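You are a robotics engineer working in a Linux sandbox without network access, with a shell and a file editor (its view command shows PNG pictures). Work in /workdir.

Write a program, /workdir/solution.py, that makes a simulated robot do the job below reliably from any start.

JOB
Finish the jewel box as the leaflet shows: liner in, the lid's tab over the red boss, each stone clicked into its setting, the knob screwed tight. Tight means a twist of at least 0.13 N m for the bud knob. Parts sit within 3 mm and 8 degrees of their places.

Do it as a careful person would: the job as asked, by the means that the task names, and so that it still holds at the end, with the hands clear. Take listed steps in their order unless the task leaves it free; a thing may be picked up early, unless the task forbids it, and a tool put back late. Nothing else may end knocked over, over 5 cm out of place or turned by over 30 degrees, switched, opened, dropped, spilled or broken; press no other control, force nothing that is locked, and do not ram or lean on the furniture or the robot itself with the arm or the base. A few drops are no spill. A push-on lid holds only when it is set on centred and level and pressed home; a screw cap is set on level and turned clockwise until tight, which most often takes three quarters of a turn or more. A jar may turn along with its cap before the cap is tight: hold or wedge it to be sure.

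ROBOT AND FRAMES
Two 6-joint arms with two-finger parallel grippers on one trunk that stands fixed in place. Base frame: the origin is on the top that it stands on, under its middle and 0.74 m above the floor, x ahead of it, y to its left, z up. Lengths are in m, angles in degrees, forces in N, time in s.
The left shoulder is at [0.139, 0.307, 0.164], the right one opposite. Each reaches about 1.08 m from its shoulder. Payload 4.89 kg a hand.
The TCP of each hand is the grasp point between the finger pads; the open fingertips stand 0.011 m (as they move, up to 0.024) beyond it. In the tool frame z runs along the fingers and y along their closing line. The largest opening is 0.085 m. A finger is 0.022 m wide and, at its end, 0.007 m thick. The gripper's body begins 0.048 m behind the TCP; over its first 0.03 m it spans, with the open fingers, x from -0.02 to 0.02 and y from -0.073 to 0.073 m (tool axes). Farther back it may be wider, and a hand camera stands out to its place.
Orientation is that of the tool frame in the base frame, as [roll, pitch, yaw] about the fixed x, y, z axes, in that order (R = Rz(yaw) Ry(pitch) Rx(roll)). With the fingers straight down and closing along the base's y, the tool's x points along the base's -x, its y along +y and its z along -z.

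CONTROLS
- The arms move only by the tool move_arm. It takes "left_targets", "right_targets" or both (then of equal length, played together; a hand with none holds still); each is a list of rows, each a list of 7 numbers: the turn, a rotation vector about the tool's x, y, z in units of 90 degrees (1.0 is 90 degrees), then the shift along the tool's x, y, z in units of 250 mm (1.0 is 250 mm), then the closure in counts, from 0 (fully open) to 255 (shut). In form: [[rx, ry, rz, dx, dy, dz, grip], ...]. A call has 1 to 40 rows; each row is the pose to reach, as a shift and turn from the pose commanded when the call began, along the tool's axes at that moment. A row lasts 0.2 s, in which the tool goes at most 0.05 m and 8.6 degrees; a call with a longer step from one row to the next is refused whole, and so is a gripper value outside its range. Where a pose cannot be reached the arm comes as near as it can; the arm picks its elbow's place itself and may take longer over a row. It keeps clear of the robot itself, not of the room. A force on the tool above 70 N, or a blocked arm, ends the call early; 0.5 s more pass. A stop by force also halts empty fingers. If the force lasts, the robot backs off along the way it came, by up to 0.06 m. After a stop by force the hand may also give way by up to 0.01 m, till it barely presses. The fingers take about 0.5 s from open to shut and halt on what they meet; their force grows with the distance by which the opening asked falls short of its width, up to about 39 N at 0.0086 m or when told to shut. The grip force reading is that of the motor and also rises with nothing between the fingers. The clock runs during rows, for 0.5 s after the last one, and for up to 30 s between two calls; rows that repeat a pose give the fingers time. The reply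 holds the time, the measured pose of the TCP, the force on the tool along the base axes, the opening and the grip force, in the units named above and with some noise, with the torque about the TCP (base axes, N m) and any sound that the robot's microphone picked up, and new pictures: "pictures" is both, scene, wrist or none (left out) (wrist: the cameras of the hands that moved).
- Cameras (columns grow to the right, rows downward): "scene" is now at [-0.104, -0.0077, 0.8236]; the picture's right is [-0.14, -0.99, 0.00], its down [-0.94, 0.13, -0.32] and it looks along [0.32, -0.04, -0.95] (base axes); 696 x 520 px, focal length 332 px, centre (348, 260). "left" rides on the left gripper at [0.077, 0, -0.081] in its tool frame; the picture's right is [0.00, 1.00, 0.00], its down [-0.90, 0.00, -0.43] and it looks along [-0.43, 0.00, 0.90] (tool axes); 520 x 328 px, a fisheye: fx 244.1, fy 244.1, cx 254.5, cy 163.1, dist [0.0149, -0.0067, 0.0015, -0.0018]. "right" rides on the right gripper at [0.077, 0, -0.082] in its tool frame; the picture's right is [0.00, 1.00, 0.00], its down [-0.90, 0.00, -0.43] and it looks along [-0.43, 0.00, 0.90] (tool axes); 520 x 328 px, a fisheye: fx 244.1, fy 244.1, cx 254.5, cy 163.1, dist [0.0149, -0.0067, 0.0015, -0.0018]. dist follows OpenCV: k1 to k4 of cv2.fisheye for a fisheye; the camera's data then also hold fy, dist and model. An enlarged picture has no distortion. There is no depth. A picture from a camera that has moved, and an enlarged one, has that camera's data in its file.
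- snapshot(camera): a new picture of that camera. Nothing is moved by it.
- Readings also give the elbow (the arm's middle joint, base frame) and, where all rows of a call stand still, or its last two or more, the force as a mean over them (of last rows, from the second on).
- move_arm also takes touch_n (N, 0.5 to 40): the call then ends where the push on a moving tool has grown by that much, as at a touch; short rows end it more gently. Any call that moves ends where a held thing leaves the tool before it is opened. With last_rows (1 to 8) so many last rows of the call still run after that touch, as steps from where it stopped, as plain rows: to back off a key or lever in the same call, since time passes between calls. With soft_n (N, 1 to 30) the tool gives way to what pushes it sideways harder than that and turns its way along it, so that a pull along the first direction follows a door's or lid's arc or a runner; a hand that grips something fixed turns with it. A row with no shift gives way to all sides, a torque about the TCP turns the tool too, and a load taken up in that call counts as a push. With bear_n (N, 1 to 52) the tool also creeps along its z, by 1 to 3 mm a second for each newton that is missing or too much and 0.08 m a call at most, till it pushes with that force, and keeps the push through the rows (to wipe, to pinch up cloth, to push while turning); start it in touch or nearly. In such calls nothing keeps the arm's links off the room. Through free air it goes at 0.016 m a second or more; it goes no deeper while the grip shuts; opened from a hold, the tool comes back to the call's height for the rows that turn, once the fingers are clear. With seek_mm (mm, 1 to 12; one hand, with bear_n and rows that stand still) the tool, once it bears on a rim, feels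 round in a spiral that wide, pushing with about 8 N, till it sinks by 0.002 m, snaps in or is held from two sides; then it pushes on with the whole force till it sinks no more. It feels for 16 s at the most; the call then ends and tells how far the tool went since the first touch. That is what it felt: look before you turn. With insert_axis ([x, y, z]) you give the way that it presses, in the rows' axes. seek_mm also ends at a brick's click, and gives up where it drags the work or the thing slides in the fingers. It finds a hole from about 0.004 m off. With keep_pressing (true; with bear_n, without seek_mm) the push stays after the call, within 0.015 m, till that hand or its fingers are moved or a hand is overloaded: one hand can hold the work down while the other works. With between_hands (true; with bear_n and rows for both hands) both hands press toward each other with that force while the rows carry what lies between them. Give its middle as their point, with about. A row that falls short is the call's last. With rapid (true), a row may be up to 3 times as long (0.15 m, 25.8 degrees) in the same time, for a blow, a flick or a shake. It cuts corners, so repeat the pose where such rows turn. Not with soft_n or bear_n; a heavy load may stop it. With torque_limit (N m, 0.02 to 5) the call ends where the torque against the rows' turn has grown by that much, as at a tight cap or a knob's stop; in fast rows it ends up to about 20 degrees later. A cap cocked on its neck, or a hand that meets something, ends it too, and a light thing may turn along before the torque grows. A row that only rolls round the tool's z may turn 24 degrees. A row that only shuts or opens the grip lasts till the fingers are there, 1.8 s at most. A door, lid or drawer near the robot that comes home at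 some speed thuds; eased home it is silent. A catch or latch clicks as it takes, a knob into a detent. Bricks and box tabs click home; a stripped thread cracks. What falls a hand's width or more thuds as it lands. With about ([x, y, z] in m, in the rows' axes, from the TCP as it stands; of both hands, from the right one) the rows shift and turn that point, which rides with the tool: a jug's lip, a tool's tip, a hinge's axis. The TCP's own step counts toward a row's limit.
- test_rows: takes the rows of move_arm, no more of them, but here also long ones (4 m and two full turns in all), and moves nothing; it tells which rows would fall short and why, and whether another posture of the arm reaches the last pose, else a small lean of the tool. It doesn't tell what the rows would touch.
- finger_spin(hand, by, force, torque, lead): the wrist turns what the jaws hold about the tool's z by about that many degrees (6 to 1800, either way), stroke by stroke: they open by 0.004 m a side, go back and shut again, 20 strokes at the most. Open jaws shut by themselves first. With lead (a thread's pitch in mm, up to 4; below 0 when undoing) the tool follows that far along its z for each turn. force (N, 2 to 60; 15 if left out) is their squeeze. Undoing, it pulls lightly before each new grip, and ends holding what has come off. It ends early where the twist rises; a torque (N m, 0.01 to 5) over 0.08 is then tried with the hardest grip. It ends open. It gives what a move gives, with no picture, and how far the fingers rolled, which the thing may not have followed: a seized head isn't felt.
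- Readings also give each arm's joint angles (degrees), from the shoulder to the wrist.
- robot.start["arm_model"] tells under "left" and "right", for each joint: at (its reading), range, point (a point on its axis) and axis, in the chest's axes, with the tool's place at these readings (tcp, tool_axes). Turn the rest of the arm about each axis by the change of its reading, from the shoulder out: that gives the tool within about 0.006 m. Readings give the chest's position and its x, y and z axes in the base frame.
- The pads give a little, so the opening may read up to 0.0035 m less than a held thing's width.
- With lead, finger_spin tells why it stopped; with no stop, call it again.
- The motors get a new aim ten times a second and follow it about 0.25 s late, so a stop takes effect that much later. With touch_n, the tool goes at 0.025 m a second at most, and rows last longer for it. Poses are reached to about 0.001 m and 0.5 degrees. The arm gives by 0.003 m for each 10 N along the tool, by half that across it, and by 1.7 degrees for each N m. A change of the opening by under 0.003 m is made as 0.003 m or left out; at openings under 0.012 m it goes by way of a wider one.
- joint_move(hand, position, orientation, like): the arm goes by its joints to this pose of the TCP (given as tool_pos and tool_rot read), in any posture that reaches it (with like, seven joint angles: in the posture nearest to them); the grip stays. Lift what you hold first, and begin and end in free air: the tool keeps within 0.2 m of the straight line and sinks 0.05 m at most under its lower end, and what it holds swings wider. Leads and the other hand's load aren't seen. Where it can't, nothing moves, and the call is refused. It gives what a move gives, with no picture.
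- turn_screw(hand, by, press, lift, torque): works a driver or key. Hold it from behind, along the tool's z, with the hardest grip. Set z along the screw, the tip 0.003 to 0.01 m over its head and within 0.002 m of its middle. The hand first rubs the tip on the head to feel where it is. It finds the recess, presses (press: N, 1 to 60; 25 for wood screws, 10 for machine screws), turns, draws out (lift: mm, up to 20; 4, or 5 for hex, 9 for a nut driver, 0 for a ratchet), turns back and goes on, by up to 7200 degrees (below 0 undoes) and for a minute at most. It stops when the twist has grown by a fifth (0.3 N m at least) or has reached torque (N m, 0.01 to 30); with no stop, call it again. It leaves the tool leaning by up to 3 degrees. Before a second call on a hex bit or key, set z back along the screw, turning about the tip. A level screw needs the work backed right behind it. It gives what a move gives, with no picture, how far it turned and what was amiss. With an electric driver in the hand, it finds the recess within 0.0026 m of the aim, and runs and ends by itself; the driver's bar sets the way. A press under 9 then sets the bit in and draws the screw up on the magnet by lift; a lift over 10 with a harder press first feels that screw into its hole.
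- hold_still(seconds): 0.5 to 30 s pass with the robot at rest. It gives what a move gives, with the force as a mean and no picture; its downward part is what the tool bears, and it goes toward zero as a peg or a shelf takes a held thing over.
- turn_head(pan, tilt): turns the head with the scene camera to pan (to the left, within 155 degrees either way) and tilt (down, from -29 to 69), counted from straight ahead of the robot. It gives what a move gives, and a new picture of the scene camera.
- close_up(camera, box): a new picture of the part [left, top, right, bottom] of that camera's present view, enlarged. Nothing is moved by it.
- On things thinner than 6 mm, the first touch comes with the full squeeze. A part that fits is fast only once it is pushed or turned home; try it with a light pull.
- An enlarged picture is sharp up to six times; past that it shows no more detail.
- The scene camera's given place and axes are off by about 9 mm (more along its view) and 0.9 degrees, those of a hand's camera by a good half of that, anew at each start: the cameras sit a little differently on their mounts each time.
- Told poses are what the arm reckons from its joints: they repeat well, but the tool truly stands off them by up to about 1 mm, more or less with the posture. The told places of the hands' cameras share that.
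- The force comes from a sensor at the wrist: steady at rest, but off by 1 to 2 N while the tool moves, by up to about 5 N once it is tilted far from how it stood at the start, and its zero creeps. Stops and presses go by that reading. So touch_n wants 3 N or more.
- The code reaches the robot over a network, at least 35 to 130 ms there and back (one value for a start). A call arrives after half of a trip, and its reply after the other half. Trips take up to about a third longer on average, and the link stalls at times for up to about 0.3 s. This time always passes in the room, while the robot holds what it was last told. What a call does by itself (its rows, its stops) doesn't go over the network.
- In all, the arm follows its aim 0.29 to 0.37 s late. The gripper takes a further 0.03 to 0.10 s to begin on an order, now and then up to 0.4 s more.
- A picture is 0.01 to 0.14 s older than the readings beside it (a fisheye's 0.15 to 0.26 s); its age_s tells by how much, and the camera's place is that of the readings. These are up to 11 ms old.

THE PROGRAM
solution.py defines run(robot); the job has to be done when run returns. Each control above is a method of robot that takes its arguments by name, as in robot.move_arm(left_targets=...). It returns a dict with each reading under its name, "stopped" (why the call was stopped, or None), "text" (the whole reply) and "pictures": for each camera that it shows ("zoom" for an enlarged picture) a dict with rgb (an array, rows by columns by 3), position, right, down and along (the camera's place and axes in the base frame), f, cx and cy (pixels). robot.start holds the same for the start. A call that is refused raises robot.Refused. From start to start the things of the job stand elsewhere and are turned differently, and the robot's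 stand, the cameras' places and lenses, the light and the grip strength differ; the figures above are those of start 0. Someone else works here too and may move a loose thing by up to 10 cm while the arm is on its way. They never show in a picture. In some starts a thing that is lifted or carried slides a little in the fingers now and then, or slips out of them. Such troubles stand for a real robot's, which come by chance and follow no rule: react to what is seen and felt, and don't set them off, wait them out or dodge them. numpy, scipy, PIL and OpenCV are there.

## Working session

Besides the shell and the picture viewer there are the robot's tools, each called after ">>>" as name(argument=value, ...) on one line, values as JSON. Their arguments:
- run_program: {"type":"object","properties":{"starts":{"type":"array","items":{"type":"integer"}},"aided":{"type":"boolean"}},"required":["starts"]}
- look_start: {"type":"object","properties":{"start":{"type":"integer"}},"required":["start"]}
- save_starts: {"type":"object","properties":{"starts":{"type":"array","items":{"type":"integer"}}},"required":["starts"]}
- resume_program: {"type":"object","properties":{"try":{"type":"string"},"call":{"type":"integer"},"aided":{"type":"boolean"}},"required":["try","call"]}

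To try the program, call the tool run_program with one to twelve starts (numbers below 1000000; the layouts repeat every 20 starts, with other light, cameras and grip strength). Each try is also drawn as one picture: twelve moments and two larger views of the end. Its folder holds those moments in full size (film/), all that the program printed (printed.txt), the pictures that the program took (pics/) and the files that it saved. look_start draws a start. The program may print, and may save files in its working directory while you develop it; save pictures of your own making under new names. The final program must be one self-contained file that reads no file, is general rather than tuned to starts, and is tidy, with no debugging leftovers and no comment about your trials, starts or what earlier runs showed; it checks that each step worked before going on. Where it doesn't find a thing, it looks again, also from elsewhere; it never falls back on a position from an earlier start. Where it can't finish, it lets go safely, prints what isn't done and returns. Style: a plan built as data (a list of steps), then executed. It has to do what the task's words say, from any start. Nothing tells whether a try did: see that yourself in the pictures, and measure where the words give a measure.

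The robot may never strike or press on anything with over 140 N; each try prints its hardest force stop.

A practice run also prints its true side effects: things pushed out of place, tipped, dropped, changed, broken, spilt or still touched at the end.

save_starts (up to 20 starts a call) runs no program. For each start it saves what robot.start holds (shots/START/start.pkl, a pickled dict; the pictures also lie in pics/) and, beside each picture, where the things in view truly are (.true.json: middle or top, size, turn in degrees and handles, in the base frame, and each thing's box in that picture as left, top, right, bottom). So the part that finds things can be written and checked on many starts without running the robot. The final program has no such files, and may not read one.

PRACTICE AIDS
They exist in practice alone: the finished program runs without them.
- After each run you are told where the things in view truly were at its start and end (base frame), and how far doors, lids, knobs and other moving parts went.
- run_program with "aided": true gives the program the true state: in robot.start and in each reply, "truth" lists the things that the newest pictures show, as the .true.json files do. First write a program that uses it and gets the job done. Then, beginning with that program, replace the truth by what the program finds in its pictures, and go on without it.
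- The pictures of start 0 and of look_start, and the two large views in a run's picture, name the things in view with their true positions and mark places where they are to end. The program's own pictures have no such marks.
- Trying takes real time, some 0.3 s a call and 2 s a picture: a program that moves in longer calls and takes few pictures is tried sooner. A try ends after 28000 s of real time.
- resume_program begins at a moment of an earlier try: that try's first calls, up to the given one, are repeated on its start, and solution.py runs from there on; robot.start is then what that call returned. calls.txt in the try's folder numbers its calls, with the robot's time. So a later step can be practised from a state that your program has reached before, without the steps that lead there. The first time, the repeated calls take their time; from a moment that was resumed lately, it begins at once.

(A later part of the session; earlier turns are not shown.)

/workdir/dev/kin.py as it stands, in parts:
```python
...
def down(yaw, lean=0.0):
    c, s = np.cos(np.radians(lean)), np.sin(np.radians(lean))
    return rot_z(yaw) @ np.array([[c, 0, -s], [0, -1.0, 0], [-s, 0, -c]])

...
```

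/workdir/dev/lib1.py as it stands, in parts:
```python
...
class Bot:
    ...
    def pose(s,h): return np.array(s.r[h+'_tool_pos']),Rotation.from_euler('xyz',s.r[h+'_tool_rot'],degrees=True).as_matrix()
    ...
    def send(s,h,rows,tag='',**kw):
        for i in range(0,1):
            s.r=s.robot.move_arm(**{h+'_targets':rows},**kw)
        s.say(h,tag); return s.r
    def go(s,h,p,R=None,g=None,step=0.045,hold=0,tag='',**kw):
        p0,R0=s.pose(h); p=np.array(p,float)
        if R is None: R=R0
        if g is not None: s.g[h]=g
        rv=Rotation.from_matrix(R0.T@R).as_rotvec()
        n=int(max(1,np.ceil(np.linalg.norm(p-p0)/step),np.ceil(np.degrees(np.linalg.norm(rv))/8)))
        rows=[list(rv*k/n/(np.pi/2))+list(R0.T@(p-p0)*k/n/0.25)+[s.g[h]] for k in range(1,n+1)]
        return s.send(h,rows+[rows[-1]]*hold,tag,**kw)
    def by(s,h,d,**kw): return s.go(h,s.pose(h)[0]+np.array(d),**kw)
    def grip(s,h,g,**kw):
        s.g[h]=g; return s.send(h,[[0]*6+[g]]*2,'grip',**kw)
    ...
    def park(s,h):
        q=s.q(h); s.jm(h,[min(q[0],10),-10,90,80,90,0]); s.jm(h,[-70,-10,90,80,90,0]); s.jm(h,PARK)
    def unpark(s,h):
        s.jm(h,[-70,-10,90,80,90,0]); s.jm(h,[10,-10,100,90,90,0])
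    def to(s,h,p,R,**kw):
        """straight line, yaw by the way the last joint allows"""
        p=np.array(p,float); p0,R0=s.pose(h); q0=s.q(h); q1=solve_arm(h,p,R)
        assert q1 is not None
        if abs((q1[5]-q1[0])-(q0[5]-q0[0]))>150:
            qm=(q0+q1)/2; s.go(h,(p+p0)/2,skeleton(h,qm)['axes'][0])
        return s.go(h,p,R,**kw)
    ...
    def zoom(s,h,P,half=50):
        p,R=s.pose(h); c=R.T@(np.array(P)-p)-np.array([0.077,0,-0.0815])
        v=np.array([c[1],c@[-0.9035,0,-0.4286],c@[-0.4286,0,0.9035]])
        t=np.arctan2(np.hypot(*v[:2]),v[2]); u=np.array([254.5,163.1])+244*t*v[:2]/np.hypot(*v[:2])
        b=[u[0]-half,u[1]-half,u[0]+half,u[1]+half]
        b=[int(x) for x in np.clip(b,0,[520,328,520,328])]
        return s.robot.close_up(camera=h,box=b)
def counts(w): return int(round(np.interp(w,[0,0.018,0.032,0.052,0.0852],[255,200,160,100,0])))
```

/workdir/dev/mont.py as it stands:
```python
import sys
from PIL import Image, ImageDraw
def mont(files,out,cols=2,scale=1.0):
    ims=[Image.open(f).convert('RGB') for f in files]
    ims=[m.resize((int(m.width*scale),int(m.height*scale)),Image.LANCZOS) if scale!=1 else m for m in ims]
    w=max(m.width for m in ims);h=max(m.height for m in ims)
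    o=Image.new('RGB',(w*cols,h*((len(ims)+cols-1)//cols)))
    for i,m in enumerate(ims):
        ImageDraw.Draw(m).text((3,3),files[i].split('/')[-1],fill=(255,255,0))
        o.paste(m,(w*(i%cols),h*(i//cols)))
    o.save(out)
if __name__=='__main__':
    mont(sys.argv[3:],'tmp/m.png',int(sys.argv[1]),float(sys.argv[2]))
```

View /workdir/tmp/m.png

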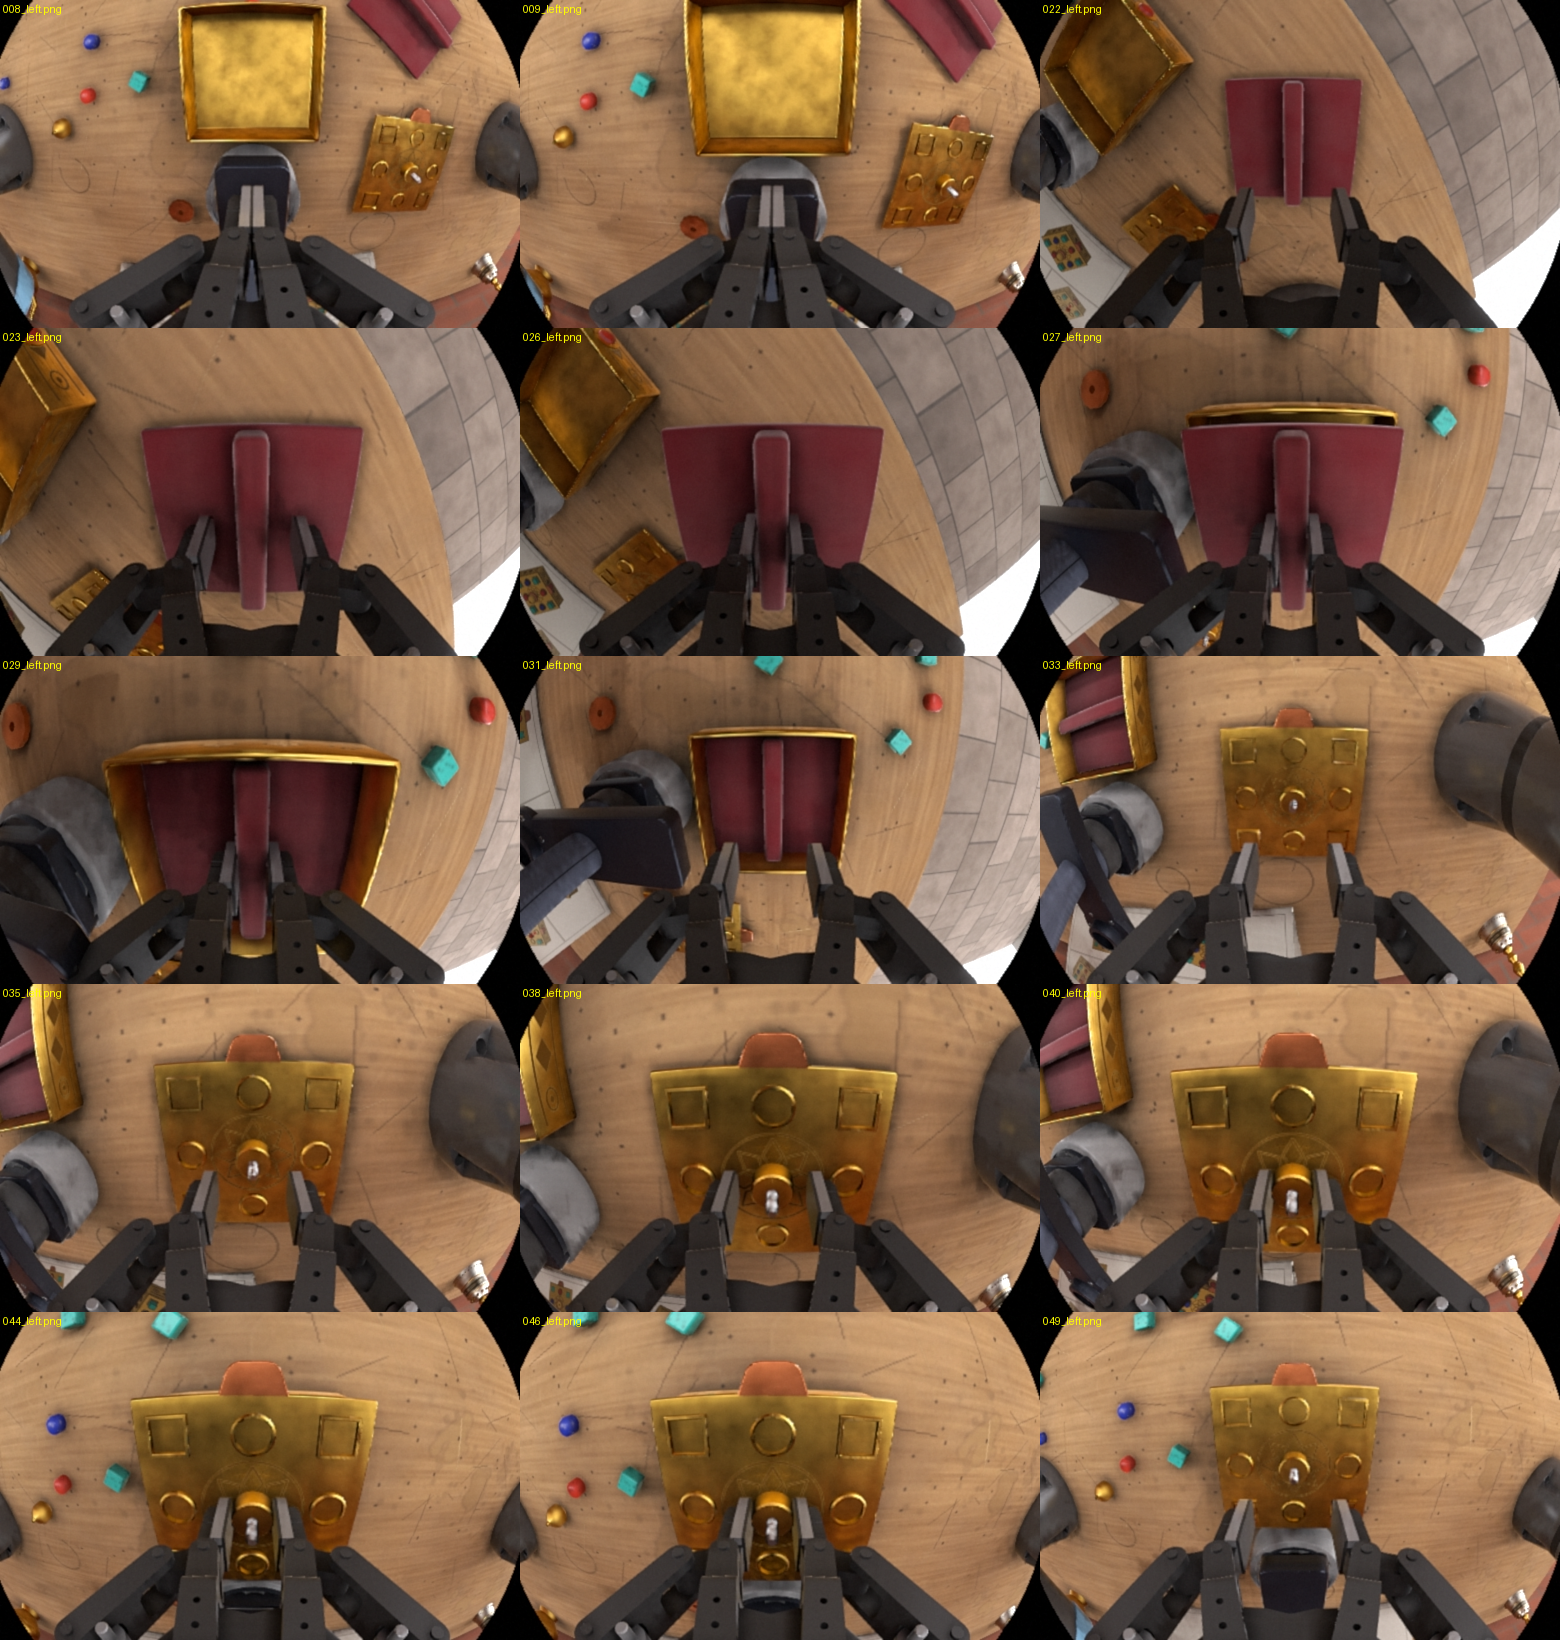

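```bash
cd /workdir; python3 dev/mont.py 3 1.0 runs/010_start1/pics/*zoom.png; cat runs/010_start1/pics/*zoom.json; tail -3 runs/010_start1/calls.txt
```

```text
{"position": [0.0957, -0.2055, 0.2102], "right": [-0.0505, -0.9987, -0.002], "down": [-0.901, 0.0448, 0.4316], "along": [-0.4309, 0.0236, -0.9021], "f": 545.4, "cx": 261.2, "cy": 328.4, "age_s": 0.166}{"position": [0.0963, -0.2053, 0.1501], "right": [-0.0591, -0.9982, -0.0011], "down": [-0.8999, 0.0528, 0.4329], "along": [-0.432, 0.0266, -0.9015], "f": 1360.6, "cx": 262.7, "cy": 137.7, "age_s": 0.17}{"position": [0.2076, -0.001, 0.2164], "right": [-0.0013, -1.0, -0.0046], "down": [-0.9028, -0.0008, 0.43], "along": [-0.43, 0.0047, -0.9028], "f": 493.0, "cx": 261.2, "cy": 284.4, "age_s": 0.174}41 65.9 s move_arm
42 67.0 s move_arm
43 67.1 s close_up
```

View /workdir/tmp/m.png

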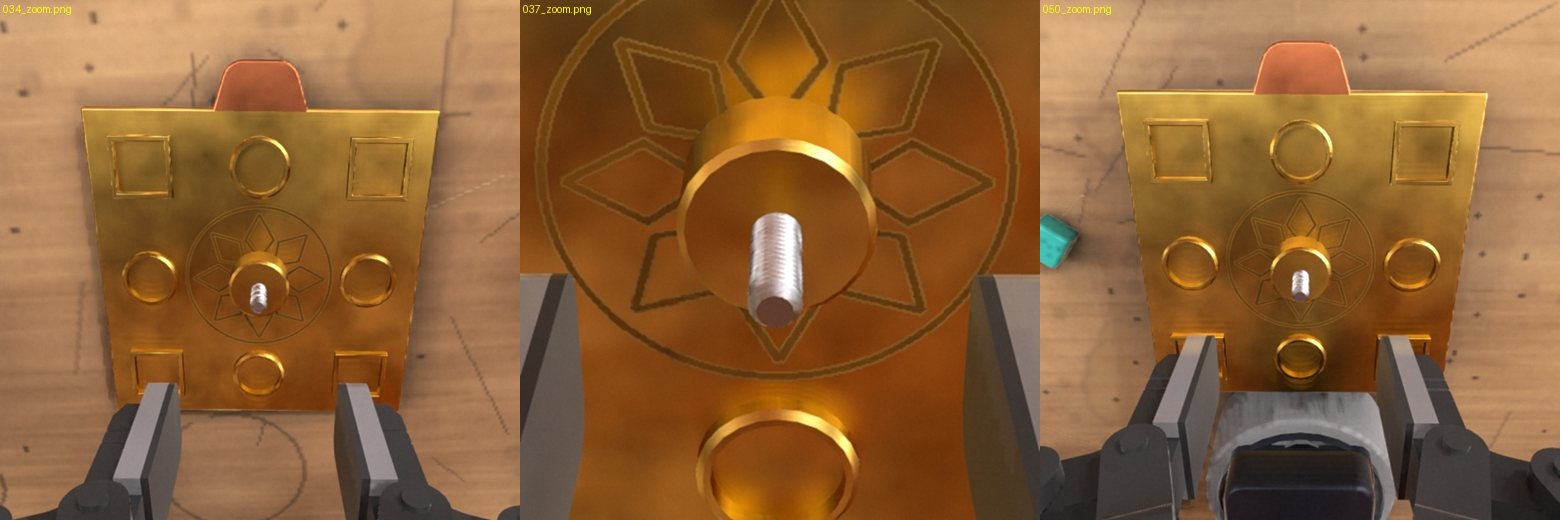

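```bash
cd /workdir; cat >> dev/lib1.py <<'E'
_say=Bot.say
def say(s,h,tag=''):
    r=s.r
    known=('stopped','text','time','pictures','truth','chest position','chest axes','head pan, tilt')
    ex={k:v for k,v in r.items() if k not in known and not k.startswith(('left_','right_','stopped in')) and 'joints allow' not in k}
    st=r['stopped']
    if st and 'as much as was asked' in st and 'force on the tool' in st: st='TOUCH'
    print(tag,h[0],r['time'],st or '',r[h+'_tool_pos'],r[h+'_tool_rot'],'F',r[h+'_ft_force'],'M',r[h+'_moment'],'w',r[h+'_width'],r[h+'_finger_force'],ex or '')
Bot.say=say
E
cat > dev/e2.py <<'E'
def run(robot):
    b=Bot(robot); h='left'
    b.r=robot.hold_still(seconds=0.5)
    b.g[h]=counts(0.045)
    bx=np.array([0.131,0,0])
    def pick(c,yaw,z,w=0.04):
        c=np.array(c)
        b.to(h,c+[0,0,0.11],down(yaw),g=counts(w))
        b.go(h,c+[0,0,0.06],down(yaw))
        b.zoom(h,c+[0,0,0.007],40)
        b.go(h,c+[0,0,z],down(yaw),step=0.02)
        b.grip(h,255)
        b.by(h,[0,0,0.075],step=0.03)
        b.zoom(h,b.pose(h)[0]-[0,0,0.02],45)
    def settle(p,R):
        for i in range(3):
            b.go(h,p,R,tag='settle')
    pick([0.127,0.121,0],55,0.0295)
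    p=bx+[0.045,0.045,0]
    b.go(h,p+[0,0,0.1],down(0))
    settle(p+[0,0,0.082],down(0))
    b.zoom(h,p+[0,0,0.05],45)
    b.go(h,p+[0,0,0.06],down(0),touch_n=3,tag='stone')
    b.zoom(h,p+[0,0,0.05],45)
    for f in (5,10,15,20,30): b.send(h,[[0]*6+[255]]*4,'bear%d'%f,bear_n=f)
    b.grip(h,counts(0.03))
    b.by(h,[0,0,0.04]); b.zoom(h,p+[0,0,0.05],45)
    pick([0.118,0.196,0],0,0.0295)
    p=bx+[0.045,0.0,0]
    b.go(h,p+[0,0,0.11],down(0))
    settle(p+[0,0,0.082],down(0))
    b.zoom(h,p+[0,0,0.05],45)
    b.go(h,p+[0,0,0.06],down(0),touch_n=3,tag='stone')
    b.zoom(h,p+[0,0,0.05],45)
    for f in (5,10,15,20,30): b.send(h,[[0]*6+[255]]*4,'bear%d'%f,bear_n=f)
    b.grip(h,counts(0.03))
    b.by(h,[0,0,0.05]); b.zoom(h,p+[0,0,0.05],45)
    b.go(h,[0.1,0.12,0.12],down(45))
    pick([-0.041,0.094,0],90,0.0245,0.05)
    b.go(h,[0.1,0.12,0.12],down(45))
    b.go(h,bx+[0,0,0.12],down(0))
    settle(bx+[0,0,0.104],down(0))
    b.zoom(h,bx+[0,0,0.075],45)
    b.go(h,bx+[0,0,0.075],down(0),touch_n=3,tag='collar')
    b.zoom(h,bx+[0,0,0.07],45)
    b.grip(h,counts(0.045))
    b.by(h,[0,0,0.05]); b.zoom(h,bx+[0,0,0.06],45)
E
cat dev/kin.py dev/lib1.py dev/e2.py > solution.py
```

```text
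(no output)
```

>>> resume_program(try="runs/010_start1", call=42, aided=true)

```text
start 1: the program ran to its end; ended at 134 s after 64 calls; force stops 0; side effects: none; picture: runs/011_start1/film.png
truly, at the start (base frame, m): velvet liner middle [0.218, -0.179, 0.013], turned 53.0 degrees; jewel box lid middle [0.027, -0.201, 0.02], turned 87.0 degrees; lotus collar middle [-0.041, 0.094, 0.004], turned 71.0 degrees; square turquoise stone middle [0.127, 0.121, 0.007], turned 55.0 degrees; square turquoise stone middle [0.246, 0.058, 0.007], turned 141.0 degrees; square turquoise stone middle [0.271, 0.146, 0.007], turned 91.0 degrees; square turquoise stone middle [0.248, 0.357, 0.007], turned 120.0 degrees; round coral stone middle [0.282, 0.101, 0.008], turned 45.0 degrees; round coral stone middle [0.118, 0.196, 0.008], turned 133.0 degrees; round lapis stone middle [0.18, 0.181, 0.008], turned 96.0 degrees; round lapis stone middle [0.163, 0.375, 0.008], turned 116.0 degrees; bud knob middle [0.081, 0.251, 0.014], turned 89.0 degrees; jewel box middle [0.131, 0.0, 0.02], turned 90.0 degrees
truly, at the end (base frame, m): jewel box lid middle [0.139, 0.0, 0.054], turned 90.0 degrees; lotus collar middle [0.131, 0.001, 0.061], turned -19.0 degrees; square turquoise stone middle [0.176, 0.045, 0.052], turned 0.0 degrees; square turquoise stone middle [0.246, 0.058, 0.007], turned 141.0 degrees; square turquoise stone middle [0.271, 0.146, 0.007], turned 91.0 degrees; square turquoise stone middle [0.248, 0.357, 0.007], turned 120.0 degrees; round coral stone middle [0.282, 0.101, 0.008], turned 45.0 degrees; round coral stone middle [0.118, 0.196, 0.008], turned 133.0 degrees; round lapis stone middle [0.18, 0.181, 0.008], turned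 96.0 degrees; round lapis stone middle [0.163, 0.375, 0.008], turned 116.0 degrees; bud knob middle [0.081, 0.251, 0.014], turned 89.0 degrees; jewel box middle [0.131, 0.0, 0.02], turned 90.0 degrees; leaflet middle [-0.241, 0.011, 0.133], turned 94.0 degrees
-0.2] M [0.1, -0.04, 0.01] w 0.0 36.3 
stone l 103.5 TOUCH [0.1767, -0.0007, 0.0717] [-179.9, -0.2, 0.0] F [0.2, -0.5, 1.0] M [0.01, -0.01, 0.02] w 0.0 35.2 
bear5 l 105.0  [0.1763, -0.0007, 0.0716] [-179.9, -0.2, 0.0] F [0.1, 0.1, 3.5] M [0.06, 0.03, 0.03] w 0.0 34.8 
bear10 l 106.5  [0.1763, -0.0006, 0.0716] [179.9, -0.1, 0.0] F [-1.0, -1.5, 8.5] M [0.04, 0.07, 0.05] w 0.0 35.2 
bear15 l 108.0  [0.1763, -0.0007, 0.0716] [-179.9, -0.1, 0.0] F [-1.3, 2.7, 14.6] M [0.14, 0.11, 0.01] w 0.0 34.5 
bear20 l 109.5  [0.1763, -0.0006, 0.0715] [179.9, -0.1, 0.0] F [-2.2, 1.3, 19.6] M [0.09, 0.16, 0.02] w 0.0 35.0 
bear30 l 110.9  [0.1763, -0.0007, 0.0715] [179.9, -0.1, 0.0] F [-3.8, 3.8, 30.5] M [0.18, 0.2, 0.02] w 0.0 35.4 
grip l 113.0  [0.1763, -0.0008, 0.0716] [-179.9, -0.2, 0.0] F [0.1, -0.3, 0.3] M [0.05, 0.0, 0.0] w 0.03 0.1 
 l 114.1  [0.1765, 0.0002, 0.111] [-180.0, -0.2, 0.0] F [0.5, -0.6, -0.1] M [0.04, 0.06, -0.01] w 0.03 0.0 
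 l 116.0  [0.0998, 0.12, 0.1196] [-179.7, 0.2, 45.1] F [0.1, -0.6, 0.0] M [0.06, 0.01, 0.02] w 0.03 0.1 
 l 117.9  [-0.0418, 0.094, 0.1105] [179.6, 0.2, 90.1] F [0.6, -0.4, -0.1] M [0.04, 0.08, 0.01] w 0.05 0.1 
 l 119.0  [-0.0405, 0.0941, 0.0597] [-179.8, -0.3, 90.0] F [0.3, -0.3, 0.2] M [0.06, 0.02, 0.01] w 0.05 0.1 
 l 120.1  [-0.0407, 0.0942, 0.0241] [179.8, 0.2, 90.0] F [0.1, -0.4, 0.9] M [0.05, 0.01, 0.02] w 0.05 0.0 
grip l 121.4  [-0.0407, 0.0943, 0.0242] [179.8, 0.2, 90.0] F [0.3, -0.2, 0.2] M [0.04, 0.06, 0.03] w 0.034 44.7 
 l 122.7  [-0.0405, 0.0939, 0.0998] [179.8, 0.2, 90.0] F [0.1, -0.2, -0.8] M [0.02, 0.0, -0.01] w 0.034 44.2 
 l 124.6  [0.1, 0.1192, 0.119] [-179.7, -0.1, 45.0] F [-0.4, 0.2, -0.5] M [-0.06, -0.08, 0.02] w 0.034 44.6 
 l 126.8  [0.1302, -0.0, 0.1206] [179.8, 0.2, -0.4] F [0.2, 0.1, -0.7] M [-0.04, 0.03, -0.01] w 0.034 44.7 
settle l 127.7  [0.1319, -0.0001, 0.1037] [179.9, -0.2, 0.0] F [0.0, -0.3, -0.3] M [0.05, -0.02, 0.01] w 0.034 44.7 
settle l 128.6  [0.1304, 0.0002, 0.1049] [179.9, -0.2, 0.0] F [0.3, -0.2, -0.5] M [0.03, 0.04, 0.01] w 0.034 44.5 
settle l 129.4  [0.1315, -0.0002, 0.1034] [-180.0, 0.3, 0.0] F [-0.1, -0.4, -0.4] M [0.06, -0.02, 0.02] w 0.034 44.4 
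collar l 131.4 TOUCH [0.1311, 0.0005, 0.0813] [179.9, 0.3, 0.0] F [0.2, -0.8, 1.1] M [0.06, 0.02, 0.01] w 0.034 45.0 
grip l 132.8  [0.1311, 0.0005, 0.0812] [-180.0, 0.3, 0.0] F [0.4, -0.4, 0.6] M [0.05, 0.04, 0.01] w 0.0448 0.2 
 l 133.8  [0.1309, 0.0006, 0.1314] [-179.8, 0.1, 0.0] F [0.3, -0.2, -0.5] M [0.02, 0.06, 0.0] w 0.0448 0.0
```

```bash
cd /workdir; head -33 runs/011_start1/printed.txt | cut -c1-250; python3 dev/mont.py 4 0.75 runs/011_start1/pics/*zoom.png
```

```text
 l 70.2  [0.1265, 0.1212, 0.1091] [180.0, 0.2, 55.4] F [-0.3, -0.4, 0.4] M [0.05, -0.08, 0.02] w 0.04 0.2 
 l 71.2  [0.1271, 0.1216, 0.0607] [179.8, -0.3, 54.7] F [0.2, -0.1, 0.8] M [0.02, 0.0, 0.02] w 0.04 0.1 
 l 72.4  [0.1271, 0.1203, 0.0292] [-179.7, 0.0, 55.2] F [-0.1, -0.1, 0.7] M [0.01, -0.02, -0.01] w 0.04 0.0 
grip l 73.6  [0.127, 0.1204, 0.0293] [-179.7, 0.0, 55.2] F [0.2, -0.2, 0.3] M [0.01, 0.01, -0.02] w 0.018 45.1 
 l 74.9  [0.1269, 0.1208, 0.1048] [180.0, 0.2, 55.2] F [0.5, -0.1, 0.4] M [0.02, 0.08, 0.0] w 0.018 45.0 
 l 77.1  [0.1758, 0.0446, 0.0989] [179.8, 0.0, -0.1] F [-0.3, -0.1, -0.1] M [0.0, -0.03, 0.02] w 0.018 44.5 
settle l 78.0  [0.1761, 0.045, 0.0825] [180.0, 0.1, 0.0] F [0.1, -0.1, 0.1] M [0.01, 0.02, -0.02] w 0.018 44.7 
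settle l 78.8  [0.176, 0.0451, 0.0826] [180.0, 0.1, 0.0] F [0.3, 0.0, 0.2] M [0.0, 0.04, -0.02] w 0.018 44.4 
settle l 79.7  [0.1761, 0.045, 0.0814] [180.0, 0.1, 0.0] F [0.3, -0.1, 0.5] M [0.01, 0.04, -0.02] w 0.018 44.6 
stone l 81.0 TOUCH [0.1758, 0.0454, 0.0735] [-179.9, 0.1, 0.0] F [-0.2, -0.2, -2.6] M [0.08, -0.07, 0.03] w 0.018 44.9 {'heard': 'snap'}
bear5 l 82.6  [0.1758, 0.0453, 0.0735] [-179.8, 0.0, 0.0] F [-1.4, 1.7, 5.5] M [0.11, 0.01, 0.02] w 0.018 44.9 
bear10 l 84.1  [0.1758, 0.0453, 0.0735] [-179.8, 0.0, 0.0] F [-1.9, 2.4, 8.4] M [0.12, 0.01, 0.02] w 0.018 44.5 
bear15 l 85.5  [0.1758, 0.0452, 0.0735] [-179.8, 0.0, 0.0] F [-3.1, 3.6, 14.0] M [0.18, 0.01, 0.02] w 0.018 44.7 
bear20 l 87.0  [0.1759, 0.0452, 0.0734] [-179.8, 0.0, 0.0] F [-3.7, 4.9, 19.6] M [0.19, 0.07, 0.01] w 0.018 44.9 
bear30 l 88.5  [0.1759, 0.0451, 0.0734] [-179.8, 0.0, 0.0] F [-5.3, 7.0, 28.0] M [0.26, 0.07, 0.03] w 0.018 44.8 
grip l 90.2  [0.1759, 0.045, 0.0734] [-179.9, 0.0, 0.0] F [-0.5, 0.1, -0.1] M [0.0, -0.08, 0.02] w 0.0296 0.1 
 l 91.0  [0.1757, 0.0455, 0.1036] [-179.9, 0.0, 0.0] F [0.1, -0.2, -0.2] M [0.01, 0.01, -0.02] w 0.0296 0.0 
 l 92.7  [0.118, 0.1958, 0.1095] [180.0, 0.0, 0.0] F [0.6, -0.8, 0.0] M [0.1, 0.06, 0.03] w 0.0396 0.0 
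 l 93.8  [0.1189, 0.1962, 0.0603] [-179.8, -0.1, 0.0] F [0.2, -0.4, 0.7] M [0.04, 0.04, 0.03] w 0.0396 0.0 
 l 94.9  [0.1179, 0.1959, 0.0479] [-179.9, -0.2, 0.0] F [0.3, 0.3, 0.4] M [-0.04, 0.05, 0.02] w 0.0396 0.0 {'left hand out of reach, approached as far as the arm can': "row 2 (row 2: the arm would meet the robot's body; short by 0.018 m and 0.0 degre
grip l 96.2  [0.1179, 0.1959, 0.0479] [-179.9, -0.2, 0.0] F [0.1, 0.4, 0.4] M [-0.05, 0.03, 0.02] w 0.0 36.1 
 l 97.5  [0.1177, 0.1964, 0.1228] [180.0, -0.3, 0.0] F [0.1, -0.4, 0.1] M [0.06, 0.02, -0.02] w 0.0 35.8 
 l 99.2  [0.1763, -0.0002, 0.1093] [-179.6, -0.2, 0.0] F [-0.1, -0.4, 0.0] M [0.03, -0.01, 0.0] w 0.0 35.9 
settle l 100.2  [0.1754, -0.0001, 0.0821] [179.7, 0.4, 0.0] F [0.3, -0.3, 0.1] M [0.03, 0.04, 0.03] w 0.0 36.2 
settle l 101.1  [0.1764, -0.0004, 0.0825] [-179.9, -0.2, 0.0] F [-0.1, -0.5, 0.4] M [0.04, -0.04, 0.01] w 0.0 36.5 
settle l 101.9  [0.1764, 0.0007, 0.0815] [179.7, 0.4, 0.0] F [-0.1, -0.8, -0.2] M [0.1, -0.04, 0.01] w 0.0 36.3 
stone l 103.5 TOUCH [0.1767, -0.0007, 0.0717] [-179.9, -0.2, 0.0] F [0.2, -0.5, 1.0] M [0.01, -0.01, 0.02] w 0.0 35.2 
bear5 l 105.0  [0.1763, -0.0007, 0.0716] [-179.9, -0.2, 0.0] F [0.1, 0.1, 3.5] M [0.06, 0.03, 0.03] w 0.0 34.8 
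bear10 l 106.5  [0.1763, -0.0006, 0.0716] [179.9, -0.1, 0.0] F [-1.0, -1.5, 8.5] M [0.04, 0.07, 0.05] w 0.0 35.2 
bear15 l 108.0  [0.1763, -0.0007, 0.0716] [-179.9, -0.1, 0.0] F [-1.3, 2.7, 14.6] M [0.14, 0.11, 0.01] w 0.0 34.5 
bear20 l 109.5  [0.1763, -0.0006, 0.0715] [179.9, -0.1, 0.0] F [-2.2, 1.3, 19.6] M [0.09, 0.16, 0.02] w 0.0 35.0 
bear30 l 110.9  [0.1763, -0.0007, 0.0715] [179.9, -0.1, 0.0] F [-3.8, 3.8, 30.5] M [0.18, 0.2, 0.02] w 0.0 35.4 
grip l 113.0  [0.1763, -0.0008, 0.0716] [-179.9, -0.2, 0.0] F [0.1, -0.3, 0.3] M [0.05, 0.0, 0.0] w 0.03 0.1 
```

View /workdir/tmp/m.png

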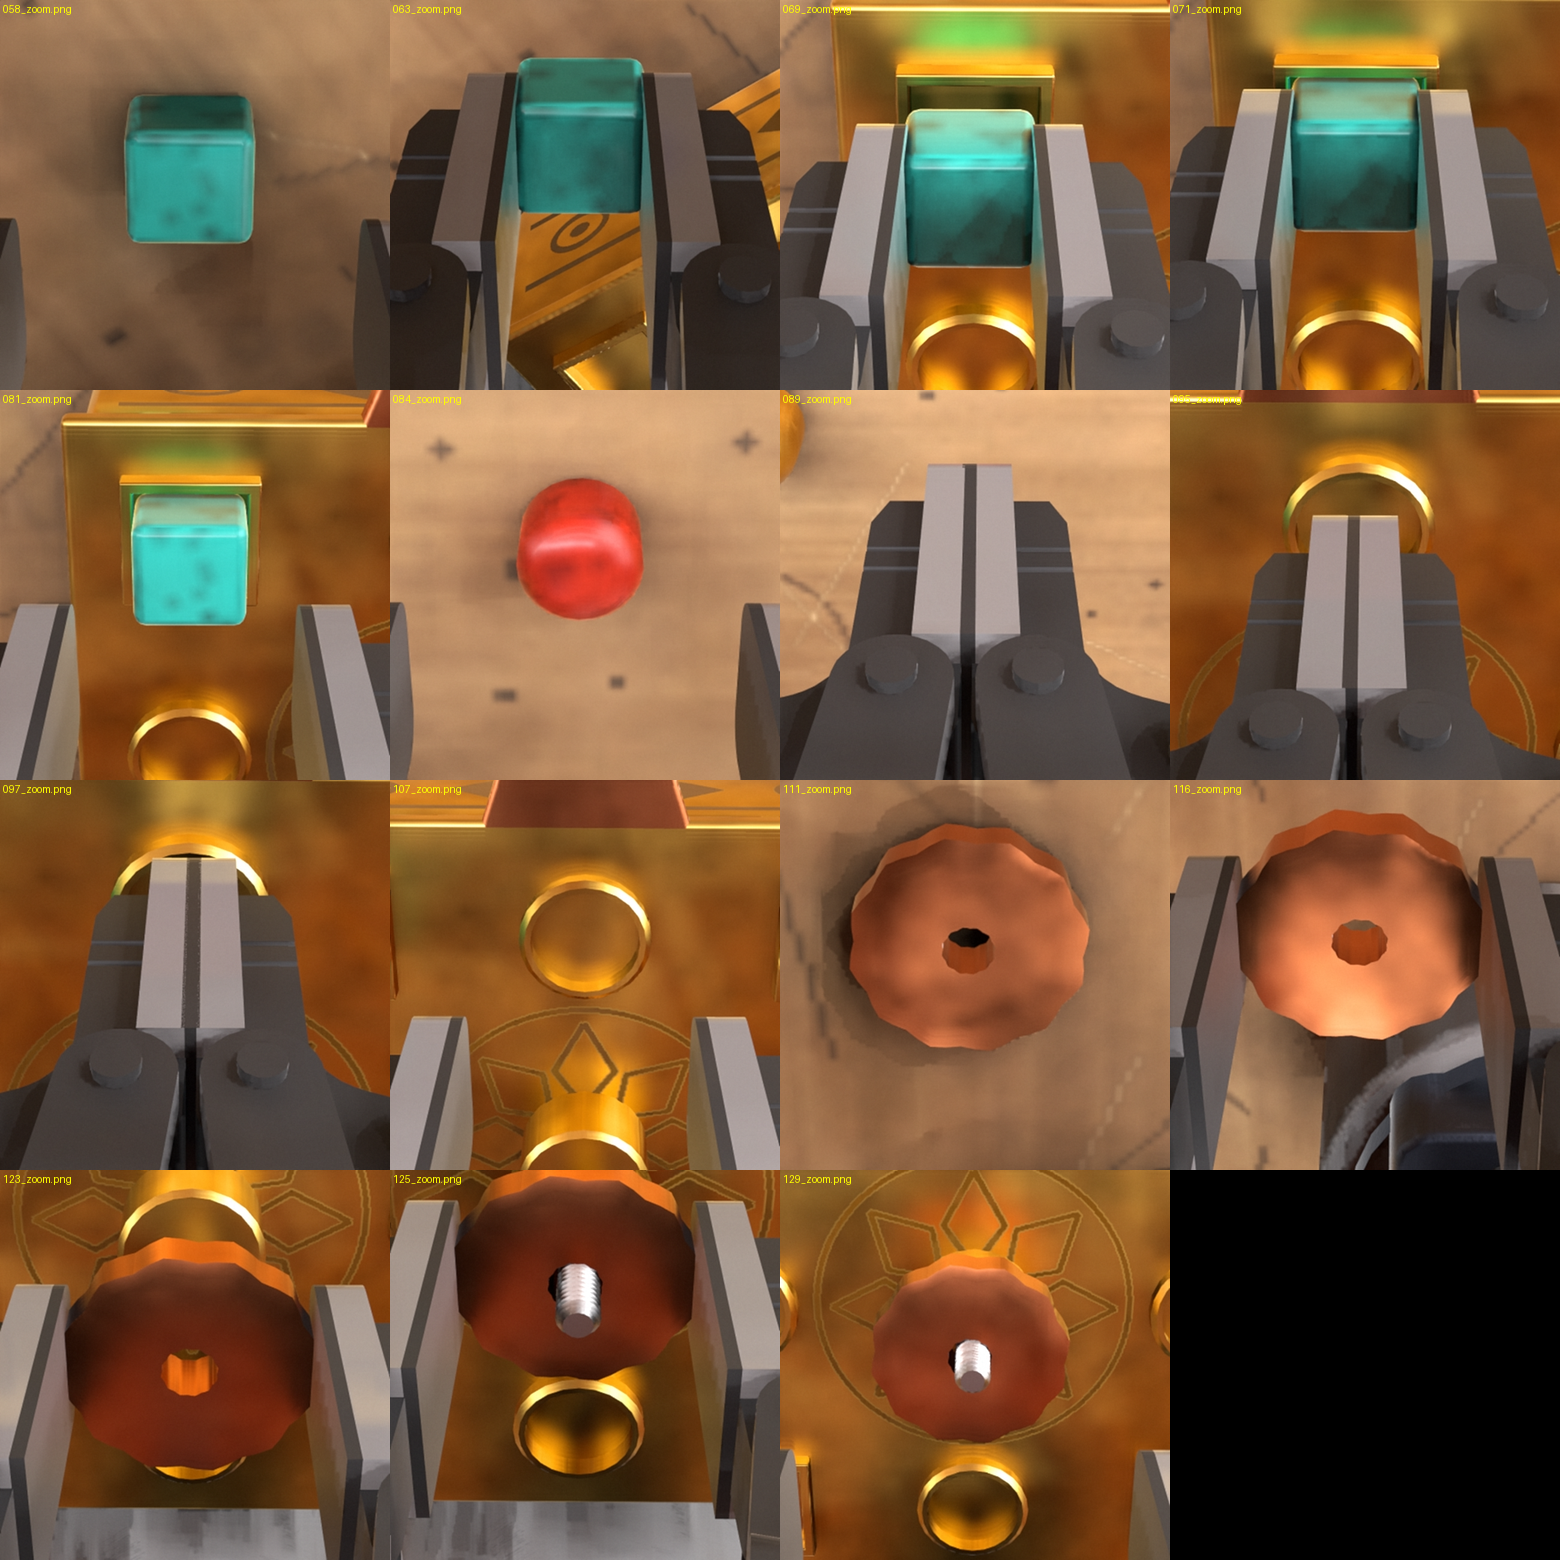

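```bash
cd /workdir; tail -3 runs/011_start1/calls.txt; cat > dev/e3.py <<'E'
def run(robot):
    b=Bot(robot); h='right'
    b.r=robot.hold_still(seconds=0.5)
    b.go('left',[0.25,0.05,0.2],down(45))
    b.go('left',[0.4,0.2,0.25],down(120))
    b.park('left'); b.unpark('right')
    bx=np.array([0.131,0,0])
    def pick(c,yaw,z,w=0.04):
        c=np.array(c)
        b.to(h,c+[0,0,0.11],down(yaw),g=counts(w))
        b.go(h,c+[0,0,0.06],down(yaw))
        b.zoom(h,c+[0,0,0.014],40)
        b.go(h,c+[0,0,z],down(yaw),step=0.02)
        b.grip(h,255)
        b.by(h,[0,0,0.085],step=0.03)
        b.zoom(h,b.pose(h)[0]-[0,0,0.012],45)
    b.to(h,[0.25,0.1,0.15],down(270))
    pick([0.081,0.251,0],270,0.026,0.045)
    b.go(h,[0.14,0.12,0.12],down(200))
    b.go(h,bx+[0,0,0.12],down(110))
    b.go(h,bx+[0,0,0.107],down(110))
    b.zoom(h,bx+[0,0,0.08],45)
    b.go(h,bx+[0,0,0.085],down(110),touch_n=3,tag='knob')
    b.zoom(h,bx+[0,0,0.08],45)
    b.send(h,[[0]*6+[255]]*4,'bear',bear_n=4)
E
cat dev/kin.py dev/lib1.py dev/e3.py > solution.py
```

```text
104 132.8 s move_arm
105 133.8 s move_arm
106 133.9 s close_up
```

>>> resume_program(try="runs/011_start1", call=105, aided=true)

```text
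start 1: the program ran to its end; ended at 172 s after 23 calls; force stops 0; side effects: jb lid is still touched; picture: runs/012_start1/film.png
truly, at the start (base frame, m): velvet liner middle [0.218, -0.179, 0.013], turned 53.0 degrees; jewel box lid middle [0.027, -0.201, 0.02], turned 87.0 degrees; lotus collar middle [-0.041, 0.094, 0.004], turned 71.0 degrees; square turquoise stone middle [0.127, 0.121, 0.007], turned 55.0 degrees; square turquoise stone middle [0.246, 0.058, 0.007], turned 141.0 degrees; square turquoise stone middle [0.271, 0.146, 0.007], turned 91.0 degrees; square turquoise stone middle [0.248, 0.357, 0.007], turned 120.0 degrees; round coral stone middle [0.282, 0.101, 0.008], turned 45.0 degrees; round coral stone middle [0.118, 0.196, 0.008], turned 133.0 degrees; round lapis stone middle [0.18, 0.181, 0.008], turned 96.0 degrees; round lapis stone middle [0.163, 0.375, 0.008], turned 116.0 degrees; bud knob middle [0.081, 0.251, 0.014], turned 89.0 degrees; jewel box middle [0.131, 0.0, 0.02], turned 90.0 degrees
truly, at the end (base frame, m): jewel box lid middle [0.139, 0.0, 0.054], turned 90.0 degrees; lotus collar middle [0.131, 0.001, 0.061], turned -19.0 degrees; square turquoise stone middle [0.176, 0.045, 0.052], turned 0.0 degrees; square turquoise stone middle [0.246, 0.058, 0.007], turned 141.0 degrees; square turquoise stone middle [0.271, 0.146, 0.007], turned 91.0 degrees; square turquoise stone middle [0.248, 0.357, 0.007], turned 120.0 degrees; round coral stone middle [0.282, 0.101, 0.008], turned 45.0 degrees; round coral stone middle [0.118, 0.196, 0.008], turned 133.0 degrees; round lapis stone middle [0.18, 0.181, 0.008], turned 96.0 degrees; round lapis stone middle [0.163, 0.375, 0.008], turned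 116.0 degrees; bud knob middle [0.134, 0.283, 0.014], turned 87.0 degrees; jewel box middle [0.131, 0.0, 0.02], turned 90.0 degrees; leaflet middle [-0.241, 0.011, 0.133], turned 94.0 degrees
 l 136.8  [0.2496, 0.0506, 0.2005] [179.8, 0.4, 45.2] F [0.0, -0.5, 0.0] M [0.06, -0.03, 0.02] w 0.0848 0.0 
 l 139.4  [0.3997, 0.1998, 0.2512] [179.9, 0.0, 120.1] F [0.1, -0.4, 0.2] M [0.05, 0.02, 0.02] w 0.0848 0.0 
jm l 141.2  [0.4431, 0.2162, 0.4086] [179.9, 0.3, 170.1] F [0.4, -0.1, -0.6] M [0.01, 0.03, 0.01] w 0.0848 0.0 
jm l 143.7  [0.3268, 0.7615, 0.4084] [-179.7, -0.1, -110.0] F [0.6, -0.2, -0.1] M [0.03, 0.09, 0.01] w 0.0848 0.0 
jm l 146.1  [-0.1721, 0.7083, 0.4982] [-179.7, 0.1, -30.1] F [0.8, 0.3, 0.3] M [-0.04, 0.12, 0.0] w 0.0848 0.0 
jm r 148.7  [0.3272, -0.7613, 0.4086] [-180.0, 0.0, 110.2] F [-0.4, -0.6, -0.2] M [0.08, -0.06, 0.0] w 0.0852 0.0 
jm r 151.1  [0.4488, -0.2151, 0.3407] [-179.7, -0.1, -170.0] F [0.9, -0.1, 0.2] M [0.03, 0.13, 0.01] w 0.0852 0.1 
 r 154.8  [0.2508, 0.1003, 0.1515] [-179.9, 0.4, -89.9] F [0.9, 0.2, -0.2] M [-0.02, 0.13, 0.01] w 0.0852 0.0 
 r 156.7  [0.0804, 0.2511, 0.109] [-179.8, -0.4, -90.0] F [0.5, -0.2, 0.3] M [0.03, 0.06, 0.0] w 0.0452 0.0 
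 r 158.6  [0.0809, 0.2514, 0.0613] [179.6, 0.4, -90.0] F [1.1, -0.4, 0.3] M [0.06, 0.16, 0.01] w 0.0452 0.0 
 r 159.7  [0.081, 0.2518, 0.0255] [-179.9, -0.1, -90.0] F [0.6, -0.1, 0.8] M [0.01, 0.08, 0.01] w 0.0452 0.0 
grip r 161.0  [0.0809, 0.2518, 0.0256] [-179.9, -0.1, -90.0] F [0.5, -0.2, 0.7] M [0.05, 0.09, 0.02] w 0.0 35.9 
 r 162.3  [0.0807, 0.2512, 0.1112] [-179.9, -0.1, -90.0] F [0.7, 0.3, -0.4] M [-0.04, 0.1, -0.01] w 0.0 36.3 
 r 165.1  [0.1401, 0.1205, 0.1198] [-179.9, -0.1, -160.0] F [0.4, 0.0, -0.2] M [-0.02, 0.07, 0.01] w 0.0 36.2 
 r 168.2  [0.1307, -0.0002, 0.1197] [179.8, -0.4, 109.9] F [0.6, 0.3, 0.7] M [-0.05, 0.1, 0.01] w 0.0 36.1 
 r 169.1  [0.1307, -0.0003, 0.1068] [-179.9, 0.1, 110.0] F [0.5, 0.1, 0.4] M [0.0, 0.06, 0.02] w 0.0 35.3 
knob r 170.5 TOUCH [0.1307, -0.0003, 0.0975] [-179.9, 0.1, 110.0] F [0.6, 0.4, 1.1] M [-0.03, 0.07, 0.01] w 0.0 34.4 
bear r 172.1  [0.1307, -0.0003, 0.0975] [-179.9, 0.0, 110.0] F [0.0, -1.2, 6.1] M [-0.05, 0.1, 0.02] w 0.0 34.5
```

```bash
cd /workdir; python3 dev/mont.py 4 0.5 runs/012_start1/pics/*zoom.png; sed -n 112,120p runs/012_start1/calls.txt
```

```text
112 148.7 s joint_move
113 151.1 s joint_move
114 154.8 s move_arm
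115 156.7 s move_arm
116 158.6 s move_arm
117 158.7 s close_up
118 159.7 s move_arm
119 161.0 s move_arm
120 162.3 s move_arm
```

View /workdir/tmp/m.png

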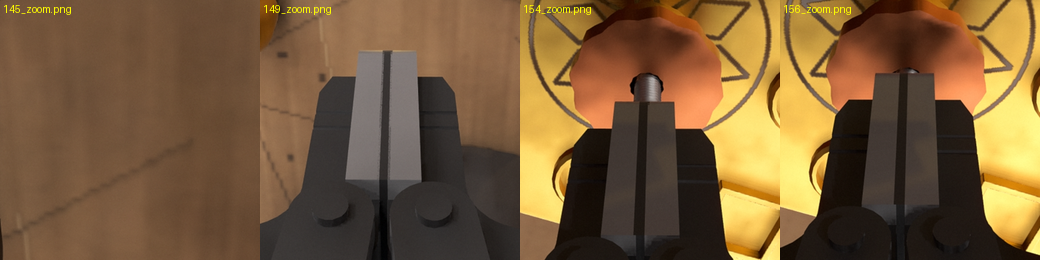

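```bash
cd /workdir; cat > dev/e3.py <<'E'
def run(robot):
    b=Bot(robot); h='right'
    b.r=robot.hold_still(seconds=0.5)
    bx=np.array([0.131,0,0])
    def pick(c,yaw,z,w=0.04):
        c=np.array(c)
        b.to(h,c+[0,0,0.11],down(yaw),g=counts(w))
        b.go(h,c+[0,0,0.06],down(yaw))
        b.zoom(h,c+[0,0,0.014],40)
        b.go(h,c+[0,0,z],down(yaw),step=0.02)
        b.grip(h,255)
        b.by(h,[0,0,0.085],step=0.03)
        b.zoom(h,b.pose(h)[0]-[0,0,0.012],45)
    b.go(h,[0.1,0.24,0.11],down(290))
    pick([0.134,0.283,0],298,0.026,0.045)
    b.go(h,[0.14,0.12,0.12],down(200))
    b.go(h,bx+[0,0,0.12],down(110))
    b.go(h,bx+[0,0,0.107],down(110))
    b.zoom(h,bx+[0,0,0.08],45)
    b.go(h,bx+[0,0,0.085],down(110),touch_n=3,tag='knob')
    b.zoom(h,bx+[0,0,0.08],45)
    b.send(h,[[0]*6+[255]]*4,'bear',bear_n=4)
    b.r=robot.finger_spin(hand=h,by=360,force=30,torque=0.16,lead=1.0); b.say(h,'spin')
    b.zoom(h,bx+[0,0,0.08],45)
    b.r=robot.finger_spin(hand=h,by=1800,force=30,torque=0.16,lead=1.0); b.say(h,'spin')
    b.zoom(h,bx+[0,0,0.08],45)
E
cat dev/kin.py dev/lib1.py dev/e3.py > solution.py
```

```text
(no output)
```

>>> resume_program(try="runs/012_start1", call=115, aided=true)

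```text
start 1: the program ran to its end; ended at 267 s after 20 calls; force stops 0; side effects: none; picture: runs/013_start1/film.png
truly, at the start (base frame, m): velvet liner middle [0.218, -0.179, 0.013], turned 53.0 degrees; jewel box lid middle [0.027, -0.201, 0.02], turned 87.0 degrees; lotus collar middle [-0.041, 0.094, 0.004], turned 71.0 degrees; square turquoise stone middle [0.127, 0.121, 0.007], turned 55.0 degrees; square turquoise stone middle [0.246, 0.058, 0.007], turned 141.0 degrees; square turquoise stone middle [0.271, 0.146, 0.007], turned 91.0 degrees; square turquoise stone middle [0.248, 0.357, 0.007], turned 120.0 degrees; round coral stone middle [0.282, 0.101, 0.008], turned 45.0 degrees; round coral stone middle [0.118, 0.196, 0.008], turned 133.0 degrees; round lapis stone middle [0.18, 0.181, 0.008], turned 96.0 degrees; round lapis stone middle [0.163, 0.375, 0.008], turned 116.0 degrees; bud knob middle [0.081, 0.251, 0.014], turned 89.0 degrees; jewel box middle [0.131, 0.0, 0.02], turned 90.0 degrees
truly, at the end (base frame, m): jewel box lid middle [0.139, 0.0, 0.054], turned 90.0 degrees; lotus collar middle [0.131, 0.001, 0.061], turned -20.0 degrees; square turquoise stone middle [0.177, 0.045, 0.052], turned 0.0 degrees; square turquoise stone middle [0.246, 0.058, 0.007], turned 141.0 degrees; square turquoise stone middle [0.271, 0.146, 0.007], turned 91.0 degrees; square turquoise stone middle [0.248, 0.357, 0.007], turned 120.0 degrees; round coral stone middle [0.282, 0.101, 0.008], turned 45.0 degrees; round coral stone middle [0.118, 0.196, 0.008], turned 133.0 degrees; round lapis stone middle [0.18, 0.181, 0.008], turned 96.0 degrees; round lapis stone middle [0.163, 0.375, 0.008], turned 116.0 degrees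; bud knob middle [0.131, 0.0, 0.081], turned 59.0 degrees; jewel box middle [0.132, 0.0, 0.02], turned 90.0 degrees; leaflet middle [-0.241, 0.011, 0.133], turned 94.0 degrees
 r 159.9  [0.0996, 0.2411, 0.1097] [-180.0, -0.1, -70.1] F [-0.1, -0.2, 0.5] M [0.03, -0.01, 0.02] w 0.0852 0.1 
 r 160.9  [0.1335, 0.2828, 0.1099] [-180.0, 0.1, -62.3] F [0.5, -0.4, 0.2] M [0.05, 0.06, 0.0] w 0.0452 0.1 
 r 162.0  [0.1335, 0.2824, 0.061] [-179.9, 0.2, -61.8] F [1.4, -0.1, 0.3] M [0.01, 0.19, 0.01] w 0.0452 0.0 
 r 163.1  [0.1344, 0.2833, 0.0257] [180.0, 0.1, -61.8] F [0.0, -0.1, 0.2] M [-0.01, -0.01, 0.02] w 0.0452 0.0 
grip r 164.4  [0.1344, 0.2833, 0.0257] [180.0, 0.1, -61.8] F [0.3, 0.3, -0.2] M [-0.05, 0.03, 0.02] w 0.0256 44.3 
 r 165.7  [0.1344, 0.2834, 0.1108] [-180.0, 0.0, -61.8] F [0.2, 0.2, -1.0] M [-0.03, 0.03, 0.0] w 0.0256 45.2 
 r 169.0  [0.1397, 0.1202, 0.1207] [-179.6, -0.3, -159.9] F [0.4, 0.5, -0.6] M [-0.07, 0.07, 0.0] w 0.0256 44.7 
 r 172.1  [0.1302, 0.0004, 0.1186] [179.7, -0.5, 109.8] F [0.6, 0.9, -0.2] M [-0.14, 0.11, 0.0] w 0.0256 44.9 
 r 172.9  [0.1313, -0.0007, 0.1072] [-180.0, 0.0, 109.9] F [0.7, 0.4, -0.3] M [-0.06, 0.09, 0.03] w 0.0256 44.7 
knob r 174.5 TOUCH [0.131, -0.0005, 0.0963] [-180.0, 0.0, 109.9] F [0.2, 0.4, -2.8] M [-0.03, 0.02, 0.02] w 0.0256 44.7 
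bear r 176.0  [0.1309, 0.0, 0.0964] [-180.0, 0.0, 109.9] F [-0.4, -1.1, 2.7] M [-0.04, 0.03, 0.02] w 0.0256 44.9 
spin r 203.4  [0.1311, -0.0008, 0.0944] [-179.8, -0.2, 110.1] F [0.8, 0.3, -0.4] M [-0.04, 0.1, 0.01] w 0.0384 0.0 {'fingers rolled': 360.0, 'strokes': 3}
spin r 266.4  [0.1309, -0.0002, 0.0916] [179.6, 0.4, 89.8] F [0.7, 0.1, -0.3] M [-0.01, 0.1, 0.0] w 0.0384 0.0 {'fingers rolled': 920.0, 'strokes': 6}
```

```bash
cd /workdir; python3 dev/mont.py 3 0.9 runs/013_start1/pics/*zoom.png; tail -8 runs/013_start1/calls.txt
```

```text
128 173.0 s close_up
129 174.5 s move_arm
130 174.5 s close_up
131 176.0 s move_arm
132 203.4 s finger_spin
133 203.4 s close_up
134 266.4 s finger_spin
135 266.5 s close_up
```

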